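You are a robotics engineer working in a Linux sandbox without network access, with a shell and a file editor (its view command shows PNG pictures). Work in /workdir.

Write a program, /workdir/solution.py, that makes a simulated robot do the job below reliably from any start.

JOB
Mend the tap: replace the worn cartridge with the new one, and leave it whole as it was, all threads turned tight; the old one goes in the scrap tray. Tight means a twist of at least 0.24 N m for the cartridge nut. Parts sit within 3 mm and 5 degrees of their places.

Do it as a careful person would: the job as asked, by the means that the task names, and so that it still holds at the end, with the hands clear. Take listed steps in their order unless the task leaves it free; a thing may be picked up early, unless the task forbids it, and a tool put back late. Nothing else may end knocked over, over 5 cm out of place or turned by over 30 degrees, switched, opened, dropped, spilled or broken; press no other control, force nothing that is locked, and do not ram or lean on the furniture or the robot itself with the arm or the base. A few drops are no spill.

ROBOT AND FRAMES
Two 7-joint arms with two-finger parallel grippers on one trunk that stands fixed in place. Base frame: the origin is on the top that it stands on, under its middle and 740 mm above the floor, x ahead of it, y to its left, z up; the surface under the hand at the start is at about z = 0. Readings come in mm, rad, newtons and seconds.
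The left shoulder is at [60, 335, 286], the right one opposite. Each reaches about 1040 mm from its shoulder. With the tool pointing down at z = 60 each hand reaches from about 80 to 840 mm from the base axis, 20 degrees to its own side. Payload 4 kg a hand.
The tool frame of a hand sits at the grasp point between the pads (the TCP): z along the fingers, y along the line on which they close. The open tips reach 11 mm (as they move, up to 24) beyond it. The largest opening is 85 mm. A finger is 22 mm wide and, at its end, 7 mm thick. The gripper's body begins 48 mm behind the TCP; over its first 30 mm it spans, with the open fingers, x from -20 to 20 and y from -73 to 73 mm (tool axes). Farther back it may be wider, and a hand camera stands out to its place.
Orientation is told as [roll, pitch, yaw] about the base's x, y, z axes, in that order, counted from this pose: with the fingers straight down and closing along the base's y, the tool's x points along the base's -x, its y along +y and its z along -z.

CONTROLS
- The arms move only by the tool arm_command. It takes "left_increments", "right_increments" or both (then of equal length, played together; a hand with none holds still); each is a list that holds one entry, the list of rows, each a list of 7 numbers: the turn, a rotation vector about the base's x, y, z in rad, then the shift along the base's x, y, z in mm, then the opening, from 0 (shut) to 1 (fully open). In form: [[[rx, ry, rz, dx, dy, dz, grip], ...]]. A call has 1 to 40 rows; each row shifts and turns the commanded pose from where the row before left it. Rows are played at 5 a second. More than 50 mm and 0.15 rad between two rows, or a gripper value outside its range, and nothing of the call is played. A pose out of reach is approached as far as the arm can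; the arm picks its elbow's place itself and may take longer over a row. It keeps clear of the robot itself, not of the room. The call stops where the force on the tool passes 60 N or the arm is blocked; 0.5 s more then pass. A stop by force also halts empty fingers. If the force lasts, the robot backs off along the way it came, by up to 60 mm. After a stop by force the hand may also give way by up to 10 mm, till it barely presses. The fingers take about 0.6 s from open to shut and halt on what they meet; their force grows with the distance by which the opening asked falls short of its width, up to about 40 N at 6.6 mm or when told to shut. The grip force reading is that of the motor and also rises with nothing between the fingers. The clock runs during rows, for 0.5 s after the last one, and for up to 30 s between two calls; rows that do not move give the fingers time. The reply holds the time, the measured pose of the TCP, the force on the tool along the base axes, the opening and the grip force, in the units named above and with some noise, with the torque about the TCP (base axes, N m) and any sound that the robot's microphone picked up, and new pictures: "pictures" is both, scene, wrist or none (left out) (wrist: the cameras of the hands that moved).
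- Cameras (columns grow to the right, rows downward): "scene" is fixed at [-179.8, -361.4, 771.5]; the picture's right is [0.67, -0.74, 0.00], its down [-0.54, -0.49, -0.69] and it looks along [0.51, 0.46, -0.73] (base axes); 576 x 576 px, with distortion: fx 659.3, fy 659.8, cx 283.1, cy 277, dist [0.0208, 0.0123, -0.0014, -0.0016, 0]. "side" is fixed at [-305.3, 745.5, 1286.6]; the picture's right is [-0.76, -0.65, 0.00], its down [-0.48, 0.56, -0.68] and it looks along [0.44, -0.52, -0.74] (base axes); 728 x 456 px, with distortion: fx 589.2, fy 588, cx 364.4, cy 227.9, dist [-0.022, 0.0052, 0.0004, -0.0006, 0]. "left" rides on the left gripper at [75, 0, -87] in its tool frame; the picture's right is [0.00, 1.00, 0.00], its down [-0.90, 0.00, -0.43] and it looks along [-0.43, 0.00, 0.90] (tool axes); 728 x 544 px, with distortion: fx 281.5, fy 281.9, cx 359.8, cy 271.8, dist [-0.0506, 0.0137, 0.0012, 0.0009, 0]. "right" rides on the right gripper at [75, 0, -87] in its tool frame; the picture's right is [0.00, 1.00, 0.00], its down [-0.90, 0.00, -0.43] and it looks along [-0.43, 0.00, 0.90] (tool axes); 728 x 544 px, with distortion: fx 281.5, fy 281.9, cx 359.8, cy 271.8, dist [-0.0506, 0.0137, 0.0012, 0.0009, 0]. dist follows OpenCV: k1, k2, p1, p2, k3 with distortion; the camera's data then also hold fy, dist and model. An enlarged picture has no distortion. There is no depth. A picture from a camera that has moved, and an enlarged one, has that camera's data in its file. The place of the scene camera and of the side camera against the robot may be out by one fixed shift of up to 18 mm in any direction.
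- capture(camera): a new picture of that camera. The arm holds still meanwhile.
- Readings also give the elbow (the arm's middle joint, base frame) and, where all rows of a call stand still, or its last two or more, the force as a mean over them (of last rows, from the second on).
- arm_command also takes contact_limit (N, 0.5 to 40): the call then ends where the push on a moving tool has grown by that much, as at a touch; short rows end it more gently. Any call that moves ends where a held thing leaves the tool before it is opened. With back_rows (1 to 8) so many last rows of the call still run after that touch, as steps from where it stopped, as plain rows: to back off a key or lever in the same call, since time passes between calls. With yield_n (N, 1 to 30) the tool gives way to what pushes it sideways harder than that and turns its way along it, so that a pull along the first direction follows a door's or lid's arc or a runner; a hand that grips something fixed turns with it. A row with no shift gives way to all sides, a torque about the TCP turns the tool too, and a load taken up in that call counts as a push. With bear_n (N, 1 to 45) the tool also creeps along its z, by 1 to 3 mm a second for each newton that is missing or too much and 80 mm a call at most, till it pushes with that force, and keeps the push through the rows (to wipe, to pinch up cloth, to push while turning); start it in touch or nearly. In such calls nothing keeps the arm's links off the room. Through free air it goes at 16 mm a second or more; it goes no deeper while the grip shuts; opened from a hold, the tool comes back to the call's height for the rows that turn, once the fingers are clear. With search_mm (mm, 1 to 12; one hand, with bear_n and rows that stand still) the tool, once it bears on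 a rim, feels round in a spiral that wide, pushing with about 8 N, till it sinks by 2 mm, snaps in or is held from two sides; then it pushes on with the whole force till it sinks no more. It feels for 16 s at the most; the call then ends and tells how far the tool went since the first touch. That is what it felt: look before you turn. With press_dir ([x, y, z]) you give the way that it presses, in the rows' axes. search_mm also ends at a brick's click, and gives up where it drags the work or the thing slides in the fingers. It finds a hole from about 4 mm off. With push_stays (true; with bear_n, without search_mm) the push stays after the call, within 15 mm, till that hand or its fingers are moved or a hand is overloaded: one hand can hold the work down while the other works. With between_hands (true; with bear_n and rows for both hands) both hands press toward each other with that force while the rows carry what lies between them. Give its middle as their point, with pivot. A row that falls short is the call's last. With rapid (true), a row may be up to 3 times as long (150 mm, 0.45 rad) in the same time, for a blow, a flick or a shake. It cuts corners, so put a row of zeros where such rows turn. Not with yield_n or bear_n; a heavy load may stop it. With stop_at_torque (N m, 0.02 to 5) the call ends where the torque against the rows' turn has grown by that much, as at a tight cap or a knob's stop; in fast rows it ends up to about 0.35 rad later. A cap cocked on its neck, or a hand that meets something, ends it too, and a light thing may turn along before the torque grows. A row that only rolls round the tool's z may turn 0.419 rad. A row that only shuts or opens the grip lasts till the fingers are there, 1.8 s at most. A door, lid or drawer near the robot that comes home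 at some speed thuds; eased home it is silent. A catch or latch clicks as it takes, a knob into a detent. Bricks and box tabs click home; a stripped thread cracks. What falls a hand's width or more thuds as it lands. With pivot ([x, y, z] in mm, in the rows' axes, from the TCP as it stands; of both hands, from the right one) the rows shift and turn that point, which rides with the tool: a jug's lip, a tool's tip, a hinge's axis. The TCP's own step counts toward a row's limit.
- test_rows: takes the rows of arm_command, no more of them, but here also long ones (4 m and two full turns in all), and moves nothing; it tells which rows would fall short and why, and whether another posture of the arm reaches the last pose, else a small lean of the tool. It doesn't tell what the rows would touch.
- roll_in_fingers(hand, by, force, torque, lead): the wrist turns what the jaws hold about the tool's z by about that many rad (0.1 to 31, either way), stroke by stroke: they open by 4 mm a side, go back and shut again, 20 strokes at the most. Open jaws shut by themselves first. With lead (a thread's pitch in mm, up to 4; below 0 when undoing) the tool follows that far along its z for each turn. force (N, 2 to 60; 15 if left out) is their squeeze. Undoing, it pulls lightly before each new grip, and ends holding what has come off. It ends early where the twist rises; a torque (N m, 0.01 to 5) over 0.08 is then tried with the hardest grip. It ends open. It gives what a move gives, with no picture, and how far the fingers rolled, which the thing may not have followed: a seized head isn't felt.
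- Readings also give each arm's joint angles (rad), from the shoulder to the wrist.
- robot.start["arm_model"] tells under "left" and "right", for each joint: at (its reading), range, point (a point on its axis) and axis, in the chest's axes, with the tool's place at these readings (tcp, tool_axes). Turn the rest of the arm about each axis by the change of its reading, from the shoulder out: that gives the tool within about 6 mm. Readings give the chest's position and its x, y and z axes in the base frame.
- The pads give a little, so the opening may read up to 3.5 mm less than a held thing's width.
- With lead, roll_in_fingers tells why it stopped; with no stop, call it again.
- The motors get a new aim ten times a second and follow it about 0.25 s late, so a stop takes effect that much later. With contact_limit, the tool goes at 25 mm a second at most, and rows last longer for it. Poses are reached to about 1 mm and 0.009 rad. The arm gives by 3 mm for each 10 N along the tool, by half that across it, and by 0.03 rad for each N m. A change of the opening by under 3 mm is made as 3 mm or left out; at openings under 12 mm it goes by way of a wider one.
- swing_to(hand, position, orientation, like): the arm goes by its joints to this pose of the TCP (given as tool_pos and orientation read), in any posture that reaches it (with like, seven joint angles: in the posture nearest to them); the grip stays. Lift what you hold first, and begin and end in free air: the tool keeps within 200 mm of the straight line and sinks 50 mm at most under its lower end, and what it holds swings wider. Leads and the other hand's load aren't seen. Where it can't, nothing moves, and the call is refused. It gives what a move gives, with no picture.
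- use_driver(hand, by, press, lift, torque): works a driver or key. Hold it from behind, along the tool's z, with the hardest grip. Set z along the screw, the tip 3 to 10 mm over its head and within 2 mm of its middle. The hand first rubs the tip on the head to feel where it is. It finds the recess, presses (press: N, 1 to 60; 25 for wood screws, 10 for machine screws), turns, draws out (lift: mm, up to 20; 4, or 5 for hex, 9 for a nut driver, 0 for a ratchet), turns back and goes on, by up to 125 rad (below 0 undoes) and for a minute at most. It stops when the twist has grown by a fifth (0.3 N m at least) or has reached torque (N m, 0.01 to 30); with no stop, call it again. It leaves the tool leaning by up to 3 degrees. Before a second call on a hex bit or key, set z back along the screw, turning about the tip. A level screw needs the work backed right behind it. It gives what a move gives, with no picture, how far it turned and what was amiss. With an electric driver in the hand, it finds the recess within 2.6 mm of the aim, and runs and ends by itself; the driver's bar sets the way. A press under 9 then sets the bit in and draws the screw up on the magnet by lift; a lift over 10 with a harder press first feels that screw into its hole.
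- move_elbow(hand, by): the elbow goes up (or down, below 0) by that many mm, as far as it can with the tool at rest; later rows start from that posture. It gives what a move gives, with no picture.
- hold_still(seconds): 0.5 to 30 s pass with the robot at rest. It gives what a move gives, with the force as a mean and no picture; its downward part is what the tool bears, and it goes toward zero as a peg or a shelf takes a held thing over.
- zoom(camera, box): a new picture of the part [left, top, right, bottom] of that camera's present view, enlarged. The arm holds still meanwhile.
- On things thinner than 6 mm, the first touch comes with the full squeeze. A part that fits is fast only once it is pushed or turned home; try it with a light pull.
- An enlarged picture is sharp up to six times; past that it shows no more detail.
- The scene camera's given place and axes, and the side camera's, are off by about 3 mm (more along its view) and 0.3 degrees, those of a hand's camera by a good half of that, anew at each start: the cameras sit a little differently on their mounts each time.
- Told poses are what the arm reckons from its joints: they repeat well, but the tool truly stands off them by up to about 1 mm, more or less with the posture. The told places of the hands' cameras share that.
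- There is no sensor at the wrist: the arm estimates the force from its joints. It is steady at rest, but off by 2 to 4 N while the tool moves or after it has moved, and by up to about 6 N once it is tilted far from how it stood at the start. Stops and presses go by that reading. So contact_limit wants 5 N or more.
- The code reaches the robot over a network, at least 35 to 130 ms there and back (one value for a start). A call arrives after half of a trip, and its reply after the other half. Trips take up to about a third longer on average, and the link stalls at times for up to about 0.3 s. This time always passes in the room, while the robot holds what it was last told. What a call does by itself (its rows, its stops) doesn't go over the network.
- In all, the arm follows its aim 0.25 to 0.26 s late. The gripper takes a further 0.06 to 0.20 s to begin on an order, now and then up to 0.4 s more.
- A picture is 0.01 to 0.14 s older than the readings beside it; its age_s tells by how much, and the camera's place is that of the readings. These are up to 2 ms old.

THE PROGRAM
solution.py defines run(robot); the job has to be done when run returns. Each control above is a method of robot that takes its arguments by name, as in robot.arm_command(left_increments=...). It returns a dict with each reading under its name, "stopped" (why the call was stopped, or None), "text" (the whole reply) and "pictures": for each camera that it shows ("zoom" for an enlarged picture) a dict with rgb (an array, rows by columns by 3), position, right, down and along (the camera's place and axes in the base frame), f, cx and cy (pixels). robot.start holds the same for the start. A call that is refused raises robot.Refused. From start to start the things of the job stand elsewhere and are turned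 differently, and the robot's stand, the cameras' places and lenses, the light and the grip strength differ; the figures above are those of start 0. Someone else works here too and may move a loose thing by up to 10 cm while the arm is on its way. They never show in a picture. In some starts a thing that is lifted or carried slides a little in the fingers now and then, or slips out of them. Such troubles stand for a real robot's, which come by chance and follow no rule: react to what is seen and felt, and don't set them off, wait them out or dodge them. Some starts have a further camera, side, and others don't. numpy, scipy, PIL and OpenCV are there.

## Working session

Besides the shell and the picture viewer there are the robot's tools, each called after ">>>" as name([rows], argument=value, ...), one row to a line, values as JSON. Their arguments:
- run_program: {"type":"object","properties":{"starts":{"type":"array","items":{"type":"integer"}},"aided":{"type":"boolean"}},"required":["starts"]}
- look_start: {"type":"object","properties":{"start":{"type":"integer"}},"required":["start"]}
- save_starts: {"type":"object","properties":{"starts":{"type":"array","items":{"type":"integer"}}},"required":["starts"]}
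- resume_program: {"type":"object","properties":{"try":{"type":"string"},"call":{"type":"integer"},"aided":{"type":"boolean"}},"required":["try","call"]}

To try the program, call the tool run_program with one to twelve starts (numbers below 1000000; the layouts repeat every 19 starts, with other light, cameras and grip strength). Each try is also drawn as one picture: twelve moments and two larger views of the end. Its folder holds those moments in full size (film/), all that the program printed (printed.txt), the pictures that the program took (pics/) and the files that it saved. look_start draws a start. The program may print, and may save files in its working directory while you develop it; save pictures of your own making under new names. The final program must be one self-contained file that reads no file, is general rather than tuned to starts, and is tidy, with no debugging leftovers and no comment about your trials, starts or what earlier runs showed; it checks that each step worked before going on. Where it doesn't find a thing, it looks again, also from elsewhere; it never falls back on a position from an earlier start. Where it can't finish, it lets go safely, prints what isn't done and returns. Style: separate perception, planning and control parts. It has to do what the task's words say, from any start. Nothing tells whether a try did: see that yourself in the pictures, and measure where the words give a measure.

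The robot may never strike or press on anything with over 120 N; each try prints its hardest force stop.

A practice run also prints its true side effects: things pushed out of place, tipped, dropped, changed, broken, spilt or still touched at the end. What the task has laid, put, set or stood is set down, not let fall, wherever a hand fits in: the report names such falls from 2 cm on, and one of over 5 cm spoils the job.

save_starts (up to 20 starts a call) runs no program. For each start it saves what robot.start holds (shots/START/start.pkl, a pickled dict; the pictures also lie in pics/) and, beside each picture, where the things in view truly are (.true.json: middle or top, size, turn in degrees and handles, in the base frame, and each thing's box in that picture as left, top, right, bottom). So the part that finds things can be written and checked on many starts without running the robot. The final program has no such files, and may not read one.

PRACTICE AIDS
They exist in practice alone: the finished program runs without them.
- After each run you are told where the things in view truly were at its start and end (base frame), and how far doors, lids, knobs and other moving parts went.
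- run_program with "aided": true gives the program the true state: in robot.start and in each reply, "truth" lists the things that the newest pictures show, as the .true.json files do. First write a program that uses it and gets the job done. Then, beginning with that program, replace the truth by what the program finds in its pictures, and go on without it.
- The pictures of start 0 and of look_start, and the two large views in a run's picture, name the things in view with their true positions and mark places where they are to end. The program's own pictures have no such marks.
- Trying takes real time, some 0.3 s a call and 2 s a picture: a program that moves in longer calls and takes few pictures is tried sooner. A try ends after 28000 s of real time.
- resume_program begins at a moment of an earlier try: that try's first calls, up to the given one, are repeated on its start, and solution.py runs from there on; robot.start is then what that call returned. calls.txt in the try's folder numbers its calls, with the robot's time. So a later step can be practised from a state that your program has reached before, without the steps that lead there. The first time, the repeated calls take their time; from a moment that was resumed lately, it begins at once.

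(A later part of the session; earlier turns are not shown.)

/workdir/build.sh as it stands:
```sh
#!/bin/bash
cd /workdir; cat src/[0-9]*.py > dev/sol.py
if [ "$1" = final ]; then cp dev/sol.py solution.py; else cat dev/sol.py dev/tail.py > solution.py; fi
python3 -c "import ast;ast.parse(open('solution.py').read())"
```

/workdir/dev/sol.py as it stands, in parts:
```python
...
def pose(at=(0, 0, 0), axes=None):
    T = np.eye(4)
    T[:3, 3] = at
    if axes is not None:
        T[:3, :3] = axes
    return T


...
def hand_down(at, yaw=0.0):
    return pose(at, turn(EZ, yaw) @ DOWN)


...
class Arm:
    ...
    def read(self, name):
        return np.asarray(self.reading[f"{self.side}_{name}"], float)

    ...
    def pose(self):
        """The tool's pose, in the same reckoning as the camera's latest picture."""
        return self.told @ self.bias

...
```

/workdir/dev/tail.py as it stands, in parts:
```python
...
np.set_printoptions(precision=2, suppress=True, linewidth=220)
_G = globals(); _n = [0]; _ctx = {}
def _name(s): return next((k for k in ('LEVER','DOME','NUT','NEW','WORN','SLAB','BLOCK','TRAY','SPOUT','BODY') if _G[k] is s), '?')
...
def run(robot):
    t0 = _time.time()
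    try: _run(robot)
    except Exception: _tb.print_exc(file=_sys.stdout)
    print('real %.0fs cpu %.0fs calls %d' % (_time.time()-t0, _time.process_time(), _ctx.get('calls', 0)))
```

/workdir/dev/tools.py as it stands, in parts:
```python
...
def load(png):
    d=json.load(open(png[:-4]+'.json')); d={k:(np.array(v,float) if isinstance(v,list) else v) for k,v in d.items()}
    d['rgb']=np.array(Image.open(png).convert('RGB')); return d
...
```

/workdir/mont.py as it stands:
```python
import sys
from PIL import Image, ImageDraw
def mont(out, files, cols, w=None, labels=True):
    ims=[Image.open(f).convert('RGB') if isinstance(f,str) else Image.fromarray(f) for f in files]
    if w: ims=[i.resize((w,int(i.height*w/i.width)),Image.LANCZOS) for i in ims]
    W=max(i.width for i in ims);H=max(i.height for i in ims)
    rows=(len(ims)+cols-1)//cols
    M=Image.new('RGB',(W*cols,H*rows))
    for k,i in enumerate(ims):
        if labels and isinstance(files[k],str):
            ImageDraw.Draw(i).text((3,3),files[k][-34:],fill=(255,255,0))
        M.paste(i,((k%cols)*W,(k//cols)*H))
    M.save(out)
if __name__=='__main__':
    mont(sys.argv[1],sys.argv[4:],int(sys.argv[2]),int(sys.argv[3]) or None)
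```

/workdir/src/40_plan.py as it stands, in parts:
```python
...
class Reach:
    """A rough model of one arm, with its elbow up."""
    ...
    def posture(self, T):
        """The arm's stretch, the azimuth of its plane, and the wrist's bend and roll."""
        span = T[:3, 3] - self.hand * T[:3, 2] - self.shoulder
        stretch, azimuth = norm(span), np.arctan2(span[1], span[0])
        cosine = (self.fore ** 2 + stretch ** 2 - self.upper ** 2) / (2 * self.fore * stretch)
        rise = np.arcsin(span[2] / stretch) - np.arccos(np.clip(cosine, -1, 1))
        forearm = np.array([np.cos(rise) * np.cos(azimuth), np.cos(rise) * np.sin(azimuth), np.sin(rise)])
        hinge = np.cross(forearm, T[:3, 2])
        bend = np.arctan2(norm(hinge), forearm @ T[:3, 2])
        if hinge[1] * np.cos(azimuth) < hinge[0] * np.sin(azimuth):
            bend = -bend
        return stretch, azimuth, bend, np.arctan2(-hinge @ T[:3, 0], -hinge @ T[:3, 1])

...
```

>>> run_program(starts=[0])

```text
start 0: the program ran to its end; ended at 129 s after 65 calls; force stops 0; side effects: none; picture: runs/016_start0/film.png
truly, at the start (base frame, mm): new cartridge middle [424.0, -115.0, 34.0], turned 140.0 degrees; dome cover middle [320.0, 20.0, 134.0], turned -90.0 degrees; tap lever middle [289.0, 20.0, 160.0], turned -90.0 degrees; scrap top [146.0, -55.0, 4.0], turned -48.0 degrees; leaflet middle [658.0, 216.0, 133.0], turned -86.0 degrees
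truly, at the end (base frame, mm): new cartridge middle [424.0, -115.0, 34.0], turned 140.0 degrees; dome cover middle [320.0, 20.0, 134.0], turned -90.0 degrees; tap lever middle [289.0, 20.0, 160.0], turned -90.0 degrees; scrap top [146.0, -55.0, 4.0], turned -48.0 degrees; scrap tray middle [146.0, -55.0, 15.0], turned -48.0 degrees; pine offcut middle [660.0, -340.0, 10.0], turned -91.0 degrees; leaflet middle [658.0, 216.0, 133.0], turned -86.0 degrees
by 3.0 mm and 0.105 rad)']
Trying again: the hand ended 54 mm and 0.46 rad from its aim.
    t110 arm_ {} (407.31 -101.98 247.19|y-90.5 t0.6) w85.0 F[2.6 3.2 0. ] M[-0.32  0.3   0.05]  ['left hand out of reach, approached as far as the arm can: row 2 (row 2: joint 6, 7 at its end (1 is at the shoulder); short by 13.0 mm and 0.0 rad)']
    t112 arm_ {} (407.41 -101.98 247.09|y-90.5 t0.6) w85.0 F[2.7 3.2 0.1] M[-0.31  0.3   0.05]  ['left hand out of reach, approached as far as the arm can: row 2 (row 2: joint 6, 7 at its end (1 is at the shoulder); short by 4.0 mm and 0.105 rad)']
Trying again: the hand ended 65 mm and 0.46 rad from its aim.
    t115 arm_ {} (405.21 -101.18 259.39|y-90.5 t0.7) w85.0 F[ 1.2  0.7 -0.8] M[0.01 0.12 0.04]  ['left hand out of reach, approached as far as the arm can: row 2 (row 2: joint 6, 7 at its end (1 is at the shoulder); short by 5.0 mm and 0.122 rad)']
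Trying again: the hand ended 78 mm and 0.46 rad from its aim.
    t119 arm_ {} (404.61 -100.28 260.39|y-90.5 t0.8) w85.0 F[0.8 0.3 0.1] M[0.08 0.06 0.08]  ['left hand out of reach, approached as far as the arm can: row 2 (row 2: joint 6, 7 at its end (1 is at the shoulder); short by 5.0 mm and 0.105 rad)']
Trying again: the hand ended 79 mm and 0.46 rad from its aim.
    t122 arm_ {} (404.81 -100.28 261.29|y-90.5 t0.8) w85.0 F[1.7 0.9 0.3] M[-0.03  0.22  0.07]  ['left hand out of reach, approached as far as the arm can: row 2 (row 2: joint 6, 7 at its end (1 is at the shoulder); short by 5.0 mm and 0.105 rad)']
Trying again: the hand ended 80 mm and 0.46 rad from its aim.
    t126 arm_ {} (403.71 -100.29 261.99|y-90.8 t1.0) w85.0 F[ 2.1  0.5 -2.7] M[0.02 0.31 0.11]  ['left hand out of reach, approached as far as the arm can: row 2 (row 2: joint 6, 7 at its end (1 is at the shoulder); short by 5.0 mm and 0.105 rad)']
Trying again: the hand ended 81 mm and 0.45 rad from its aim.
Could not find the tap, the tray and the new cartridge: it did not work in 7 tries.
Not done: find the tap, the tray and the new cartridge; take off the lever; take off the dome cover; unscrew the nut; put the worn cartridge in the scrap tray; put in the new cartridge; screw the nut tight; push on the dome cover; push on the lever.
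    t128 arm_ {} (401.41 -99.39 274.09|y-90.7 t1.5) w85.0 F[ 0.8  0.1 -0.7] M[-0.05  0.13  0.16]  ['left hand out of reach, approached as far as the arm can: row 2 (row 2: joint 6, 7 at its end (1 is at the shoulder); short by 13.0 mm and 0.0 rad)']
real 230s cpu 16s calls 50
```

```bash
cd /workdir && cut -c1-330 runs/016_start0/printed.txt | head -30; wc -l src/*
```

```text
    t15 arm_ {} (407.30 157.83 357.24|y-82.6 t0.2) w85.0 F[ 1.3  1.6 -1.1] M[-0.08  0.17  0.15]  ['left hand out of reach, approached as far as the arm can: row 12 (row 12: joint 6, 7 at its end (1 is at the shoulder); short by 2.0 mm and 0.122 rad)']
    t15 arm_ {} (406.81 157.73 357.45|y-83.0 t0.3) w85.0 F[0.6 1.6 0.8] M[-0.05  0.05  0.09]  ['left hand out of reach, approached as far as the arm can: row 1 (row 1: joint 6, 7 at its end (1 is at the shoulder); short by 3.0 mm and 0.122 rad)']
Trying again: the hand ended 165 mm and 0.18 rad from its aim.
  calibrate 9 [ 0.43  1.07 -0.64] [0.01 0.   0.02] [319.87  21.04] 0.14
    t104 arm_ {} (411.60 -102.88 224.18|y-90.4 t0.4) w85.0 F[ 1.4  1.  -1.2] M[0.02 0.32 0.08]  ['left hand out of reach, approached as far as the arm can: row 22 (row 22: joint 6, 7 at its end (1 is at the shoulder); short by 2.0 mm and 0.07 rad)']
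Trying again: the hand ended 42 mm and 0.46 rad from its aim.
    t106 arm_ {} (410.01 -103.08 235.79|y-90.4 t0.4) w85.0 F[ 0.9  0.4 -2.3] M[0.03 0.15 0.  ]  ['left hand out of reach, approached as far as the arm can: row 2 (row 2: joint 6, 7 at its end (1 is at the shoulder); short by 12.0 mm and 0.0 rad)']
    t108 arm_ {} (409.51 -102.58 235.89|y-90.5 t0.6) w85.0 F[ 2.   0.8 -2. ] M[-0.02  0.34  0.01]  ['left hand out of reach, approached as far as the arm can: row 2 (row 2: joint 6, 7 at its end (1 is at the shoulder); short by 3.0 mm and 0.105 rad)']
Trying again: the hand ended 54 mm and 0.46 rad from its aim.
    t110 arm_ {} (407.31 -101.98 247.19|y-90.5 t0.6) w85.0 F[2.6 3.2 0. ] M[-0.32  0.3   0.05]  ['left hand out of reach, approached as far as the arm can: row 2 (row 2: joint 6, 7 at its end (1 is at the shoulder); short by 13.0 mm and 0.0 rad)']
    t112 arm_ {} (407.41 -101.98 247.09|y-90.5 t0.6) w85.0 F[2.7 3.2 0.1] M[-0.31  0.3   0.05]  ['left hand out of reach, approached as far as the arm can: row 2 (row 2: joint 6, 7 at its end (1 is at the shoulder); short by 4.0 mm and 0.105 rad)']
Trying again: the hand ended 65 mm and 0.46 rad from its aim.
    t115 arm_ {} (405.21 -101.18 259.39|y-90.5 t0.7) w85.0 F[ 1.2  0.7 -0.8] M[0.01 0.12 0.04]  ['left hand out of reach, approached as far as the arm can: row 2 (row 2: joint 6, 7 at its end (1 is at the shoulder); short by 5.0 mm and 0.122 rad)']
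Trying again: the hand ended 78 mm and 0.46 rad from its aim.
    t119 arm_ {} (404.61 -100.28 260.39|y-90.5 t0.8) w85.0 F[0.8 0.3 0.1] M[0.08 0.06 0.08]  ['left hand out of reach, approached as far as the arm can: row 2 (row 2: joint 6, 7 at its end (1 is at the shoulder); short by 5.0 mm and 0.105 rad)']
Trying again: the hand ended 79 mm and 0.46 rad from its aim.
    t122 arm_ {} (404.81 -100.28 261.29|y-90.5 t0.8) w85.0 F[1.7 0.9 0.3] M[-0.03  0.22  0.07]  ['left hand out of reach, approached as far as the arm can: row 2 (row 2: joint 6, 7 at its end (1 is at the shoulder); short by 5.0 mm and 0.105 rad)']
Trying again: the hand ended 80 mm and 0.46 rad from its aim.
    t126 arm_ {} (403.71 -100.29 261.99|y-90.8 t1.0) w85.0 F[ 2.1  0.5 -2.7] M[0.02 0.31 0.11]  ['left hand out of reach, approached as far as the arm can: row 2 (row 2: joint 6, 7 at its end (1 is at the shoulder); short by 5.0 mm and 0.105 rad)']
Trying again: the hand ended 81 mm and 0.45 rad from its aim.
Could not find the tap, the tray and the new cartridge: it did not work in 7 tries.
Not done: find the tap, the tray and the new cartridge; take off the lever; take off the dome cover; unscrew the nut; put the worn cartridge in the scrap tray; put in the new cartridge; screw the nut tight; push on the dome cover; push on the lever.
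    t128 arm_ {} (401.41 -99.39 274.09|y-90.7 t1.5) w85.0 F[ 0.8  0.1 -0.7] M[-0.05  0.13  0.16]  ['left hand out of reach, approached as far as the arm can: row 2 (row 2: joint 6, 7 at its end (1 is at the shoulder); short by 13.0 mm and 0.0 rad)']
real 230s cpu 16s calls 50
   14 src/00_head.py
  241 src/10_geometry.py
   84 src/15_things.py
  166 src/20_view.py
  193 src/25_fit.py
  171 src/30_find.py
  302 src/40_plan.py
  114 src/50_control.py
  453 src/60_task.py
 1738 total
```

```bash
cd /workdir && sed -i 's/np.arctan2(-hinge @ T\[:3, 0\], -hinge @ T\[:3, 1\])/np.arctan2(hinge @ T[:3, 0], -hinge @ T[:3, 1])/' src/40_plan.py && python3 - <<'E'
s=open('dev/tail.py').read()
s=s.replace("_G = globals();","""import builtins as _b
_log = open('log.txt', 'w')
def print(*a, **k):
    k.pop('file', None); _b.print(*a, file=_log, flush=True, **k)
    if a and isinstance(a[0], str) and a[0].startswith(('Could', 'The tap', 'real', 'Trace')): _b.print(*[str(x)[-300:] for x in a])
_G = globals();""").replace("_tb.print_exc(file=_sys.stdout)","print('Traceback', _tb.format_exc())")
open('dev/tail.py','w').write(s)
E
./build.sh; python3 - <<'E'
import sys; sys.path[:0]=['/workdir/dev','/workdir']
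from tools import *; from sol import *
st=pickle.load(open('shots/0/start.pkl','rb'))
R=Reach(st,'right')
for d in pickle.load(open('runs/014_start0/calib0.pkl','rb'))[:6]: print(np.array(R.posture(pose(d['pos'],d['R']))),np.array(d['q']))
L=Reach(st,'left'); print(np.array(L.posture(hand_down(st['left_tool_pos']))),st['left_joint angles'])
E
```

```text
[508.59   0.94   1.12   2.2 ] [ 0.57  0.43 -0.52  1.63  0.23  1.14  1.99]
[557.38   0.94   1.39   2.2 ] [ 0.55  0.35 -0.55  1.44  0.18  1.4   2.04]
[556.06   0.84   1.26   2.3 ] [ 0.5   0.49 -0.51  1.44  0.24  1.28  2.1 ]
[508.35   0.94   1.13   1.  ] [ 0.76  0.39 -0.24  1.64  0.09  1.13  0.92]
[556.86   0.94   1.38   1.  ] [ 0.75  0.32 -0.25  1.45  0.08  1.39  0.94]
[499.24   0.82   1.18   1.12] [ 0.63  0.29 -0.23  1.68  0.07  1.18  1.06]
[544.03  -0.38   1.47  -2.76] [-0.049, 0.204, -0.518, 1.491, 0.101, 1.473, 2.67]
```

>>> run_program(starts=[0])

```text
start 0: the program ran to its end; ended at 248 s after 104 calls; force stops 0; side effects: none; picture: runs/017_start0/film.png
truly, at the start (base frame, mm): new cartridge middle [424.0, -115.0, 34.0], turned 140.0 degrees; dome cover middle [320.0, 20.0, 134.0], turned -90.0 degrees; tap lever middle [289.0, 20.0, 160.0], turned -90.0 degrees; scrap top [146.0, -55.0, 4.0], turned -48.0 degrees; leaflet middle [658.0, 216.0, 133.0], turned -86.0 degrees
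truly, at the end (base frame, mm): new cartridge middle [424.0, -115.0, 34.0], turned 140.0 degrees; dome cover middle [320.0, 20.0, 136.0], turned -90.0 degrees; tap lever middle [349.0, 222.0, 16.0], turned -92.0 degrees; worn cartridge middle [320.0, 20.0, 121.0], turned -90.0 degrees; scrap top [146.0, -55.0, 4.0], turned -48.0 degrees; scrap tray middle [146.0, -55.0, 15.0], turned -48.0 degrees
Traceback ikely_spots(part, last):
                ~~~~~~~~~~~~~~~~~^^^^^^^^^^^^
  File "solution.py", line 1510, in likely_spots
    yield from changed_spots(views, self.world, self.as_surveyed)[:3]
               ^^^^^^^^^^^^^
NameError: name 'changed_spots' is not defined. Did you mean: 'changed_patches'?

real 621s cpu 155s calls 69
```

```bash
cd /workdir; cut -c1-260 runs/017_start0/log.txt | head -40; ls runs/017_start0; python3 mont.py m.png 3 546 $(ls runs/017_start0/f*.jpg | sed -n 2,9p) runs/017_start0/map.png
```

```text
  calibrate 9 [ 0.64  1.07 -0.89] [-0.01 -0.05 -0.02] [319.84  21.08] 0.09
  #1 anyhow NEW (423.91 -114.02 -0.82|y-129.5 t0.2) s=0.64  [12.7s]
  survey ('left', '(319.84 21.08 0.00|y0.0 t0.0)', {'SPOUT': '(319.84 21.08 0.00|y-34.0 t0.0)', 'BLOCK': '(390.48 -209.07 0.00|y0.0 t0.0)', 'TRAY': '(145.38 -54.38 -0.00|y132.0 t0.0)', 'NEW': '(423.91 -114.02 0.00|y-129.5 t0.0)'}) [146.3s]
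  grasp ('LEVER', ('w45 p0 c0.0', '(319.84 21.08 168.79|y142.5 t0.0)')) [0.1s]
  #2 standing LEVER (319.86 21.06 144.00|y0.9 t0.0) s=0.71  [0.8s]
    t81 arm_ {'contact_limit': 9} (319.97 21.36 168.31|y143.2 t0.3) w61.1 F[2.  0.9 0.2] M[-0.01  0.43  0.2 ]  
    t87 arm_ {} (320.57 21.36 228.31|y143.2 t0.4) w44.5 F[ 1.1  1.6 -2.8] M[-0.12  0.1   0.06]  ['heard: pop']
  #3 held LEVER (320.58 21.39 204.64|y1.4 t0.3) s=0.76 moved [ 0.42  0.   -0.75] [-0.   -0.36 -0.62] [0.7s]
Trying again: the lever can't be put down as it is held.
Letting go where it is: the lever can't be put down as it is held.
    t99 arm_ {'contact_limit': 7} (320.23 21.14 169.80|y143.4 t0.4) w44.5 F[1.1 3.1 0.9] M[-0.38  0.15  0.27] stopped in row 40 (left hand): the force on the tool changed by as much as was asked; the commanded  
  #4 anyhow LEVER (320.04 21.27 145.50|y-0.2 t0.8) s=0.68  [113.7s]
  grasp ('LEVER', ('w45 p0 c0.0', '(320.04 21.27 171.79|y142.3 t0.0)')) [0.1s]
  #5 standing LEVER (320.86 20.69 147.00|y1.0 t0.0) s=0.65  [0.7s]
    t158 arm_ {'contact_limit': 9} (321.08 21.24 171.70|y143.3 t0.0) w61.1 F[ 2.4 -0.1 -1.2] M[0.09 0.45 0.16]  
  #6 held LEVER (321.45 20.67 206.21|y-1.6 t1.2) s=0.77 moved [-0.15 -0.04  1.3 ] [0.02 1.15 2.58] [0.7s]
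  #7 held LEVER (379.24 221.41 11.54|y0.4 t0.0) s=0.73 moved [ 0.07 -0.05 -0.13] [ 0.01  0.23 -0.23] [0.8s]
    t174 arm_ {'contact_limit': 6} (380.10 220.65 26.31|y144.6 t1.8) w43.9 F[1.5 1.9 3.3] M[-0.05  0.45  0.27]  
  lower_to 0.36 (379.47 221.21 0.36|y-0.1 t0.0) [4.6s]
  #8 standing LEVER (379.58 221.49 0.00|y-1.2 t0.0) s=0.57  [0.8s]
  grasp ('DOME', ('w48 p0 c0.0', '(319.84 21.08 149.51|y127.5 t0.0)')) [0.5s]
  #9 standing DOME (320.01 21.06 125.20|y-1.1 t0.0) s=0.45  [0.1s]
    t187 arm_ {'contact_limit': 9} (319.59 20.51 150.23|y127.7 t0.0) w64.5 F[ 1.6  1.  -1.3] M[0.1  0.25 0.16]  
    t193 arm_ {} (320.20 20.51 210.13|y127.2 t0.3) w47.6 F[0.  1.9 0.4] M[-0.16 -0.08  0.22]  ['heard: pop']
  #10 held DOME (320.26 19.90 186.76|y-2.2 t1.4) s=0.53 moved [ 1.06 -0.03 -2.13] [-0.01 -1.42  2.23] [0.5s]
Trying again: the dome cover can't be put down as it is held.
Letting go where it is: the dome cover can't be put down as it is held.
    t205 arm_ {'contact_limit': 7} (320.02 20.18 151.06|y127.2 t0.3) w47.6 F[ 1.3  1.8 -0.4] M[-0.18  0.27  0.23] stopped in row 40 (left hand): the force on the tool changed by as much as was asked; the commanded  
  #11 anyhow DOME (294.46 -7.39 134.04|y41.5 t27.9) s=0.09  [6.0s]
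Traceback Traceback (most recent call last):
  File "solution.py", line 1809, in run
    try: _run(robot)
         ~~~~^^^^^^^
  File "solution.py", line 1731, in run
    step()
    ~~~~^^
  File "solution.py", line 1316, in <lambda>
    ("take off the dome cover", lambda: self.put_aside(DOME)),
                                        ~~~~~~~~~~~~~~^^^^^^
  File "solution.py", line 1665, in put_aside
calls.txt
f01.pkl
f01_anyhow_NEW.jpg
f02.pkl
f02_standing_LEVER.jpg
f03.pkl
f03_held_LEVER.jpg
f04.pkl
f04_anyhow_LEVER.jpg
f05.pkl
f05_standing_LEVER.jpg
f06.pkl
f06_held_LEVER.jpg
f07.pkl
f07_held_LEVER.jpg
f08.pkl
f08_standing_LEVER.jpg
f09.pkl
f09_standing_DOME.jpg
f10.pkl
f10_held_DOME.jpg
f11.pkl
f11_anyhow_DOME.jpg
film
film.png
log.txt
map.png
pics
printed.txt
solution.py
```

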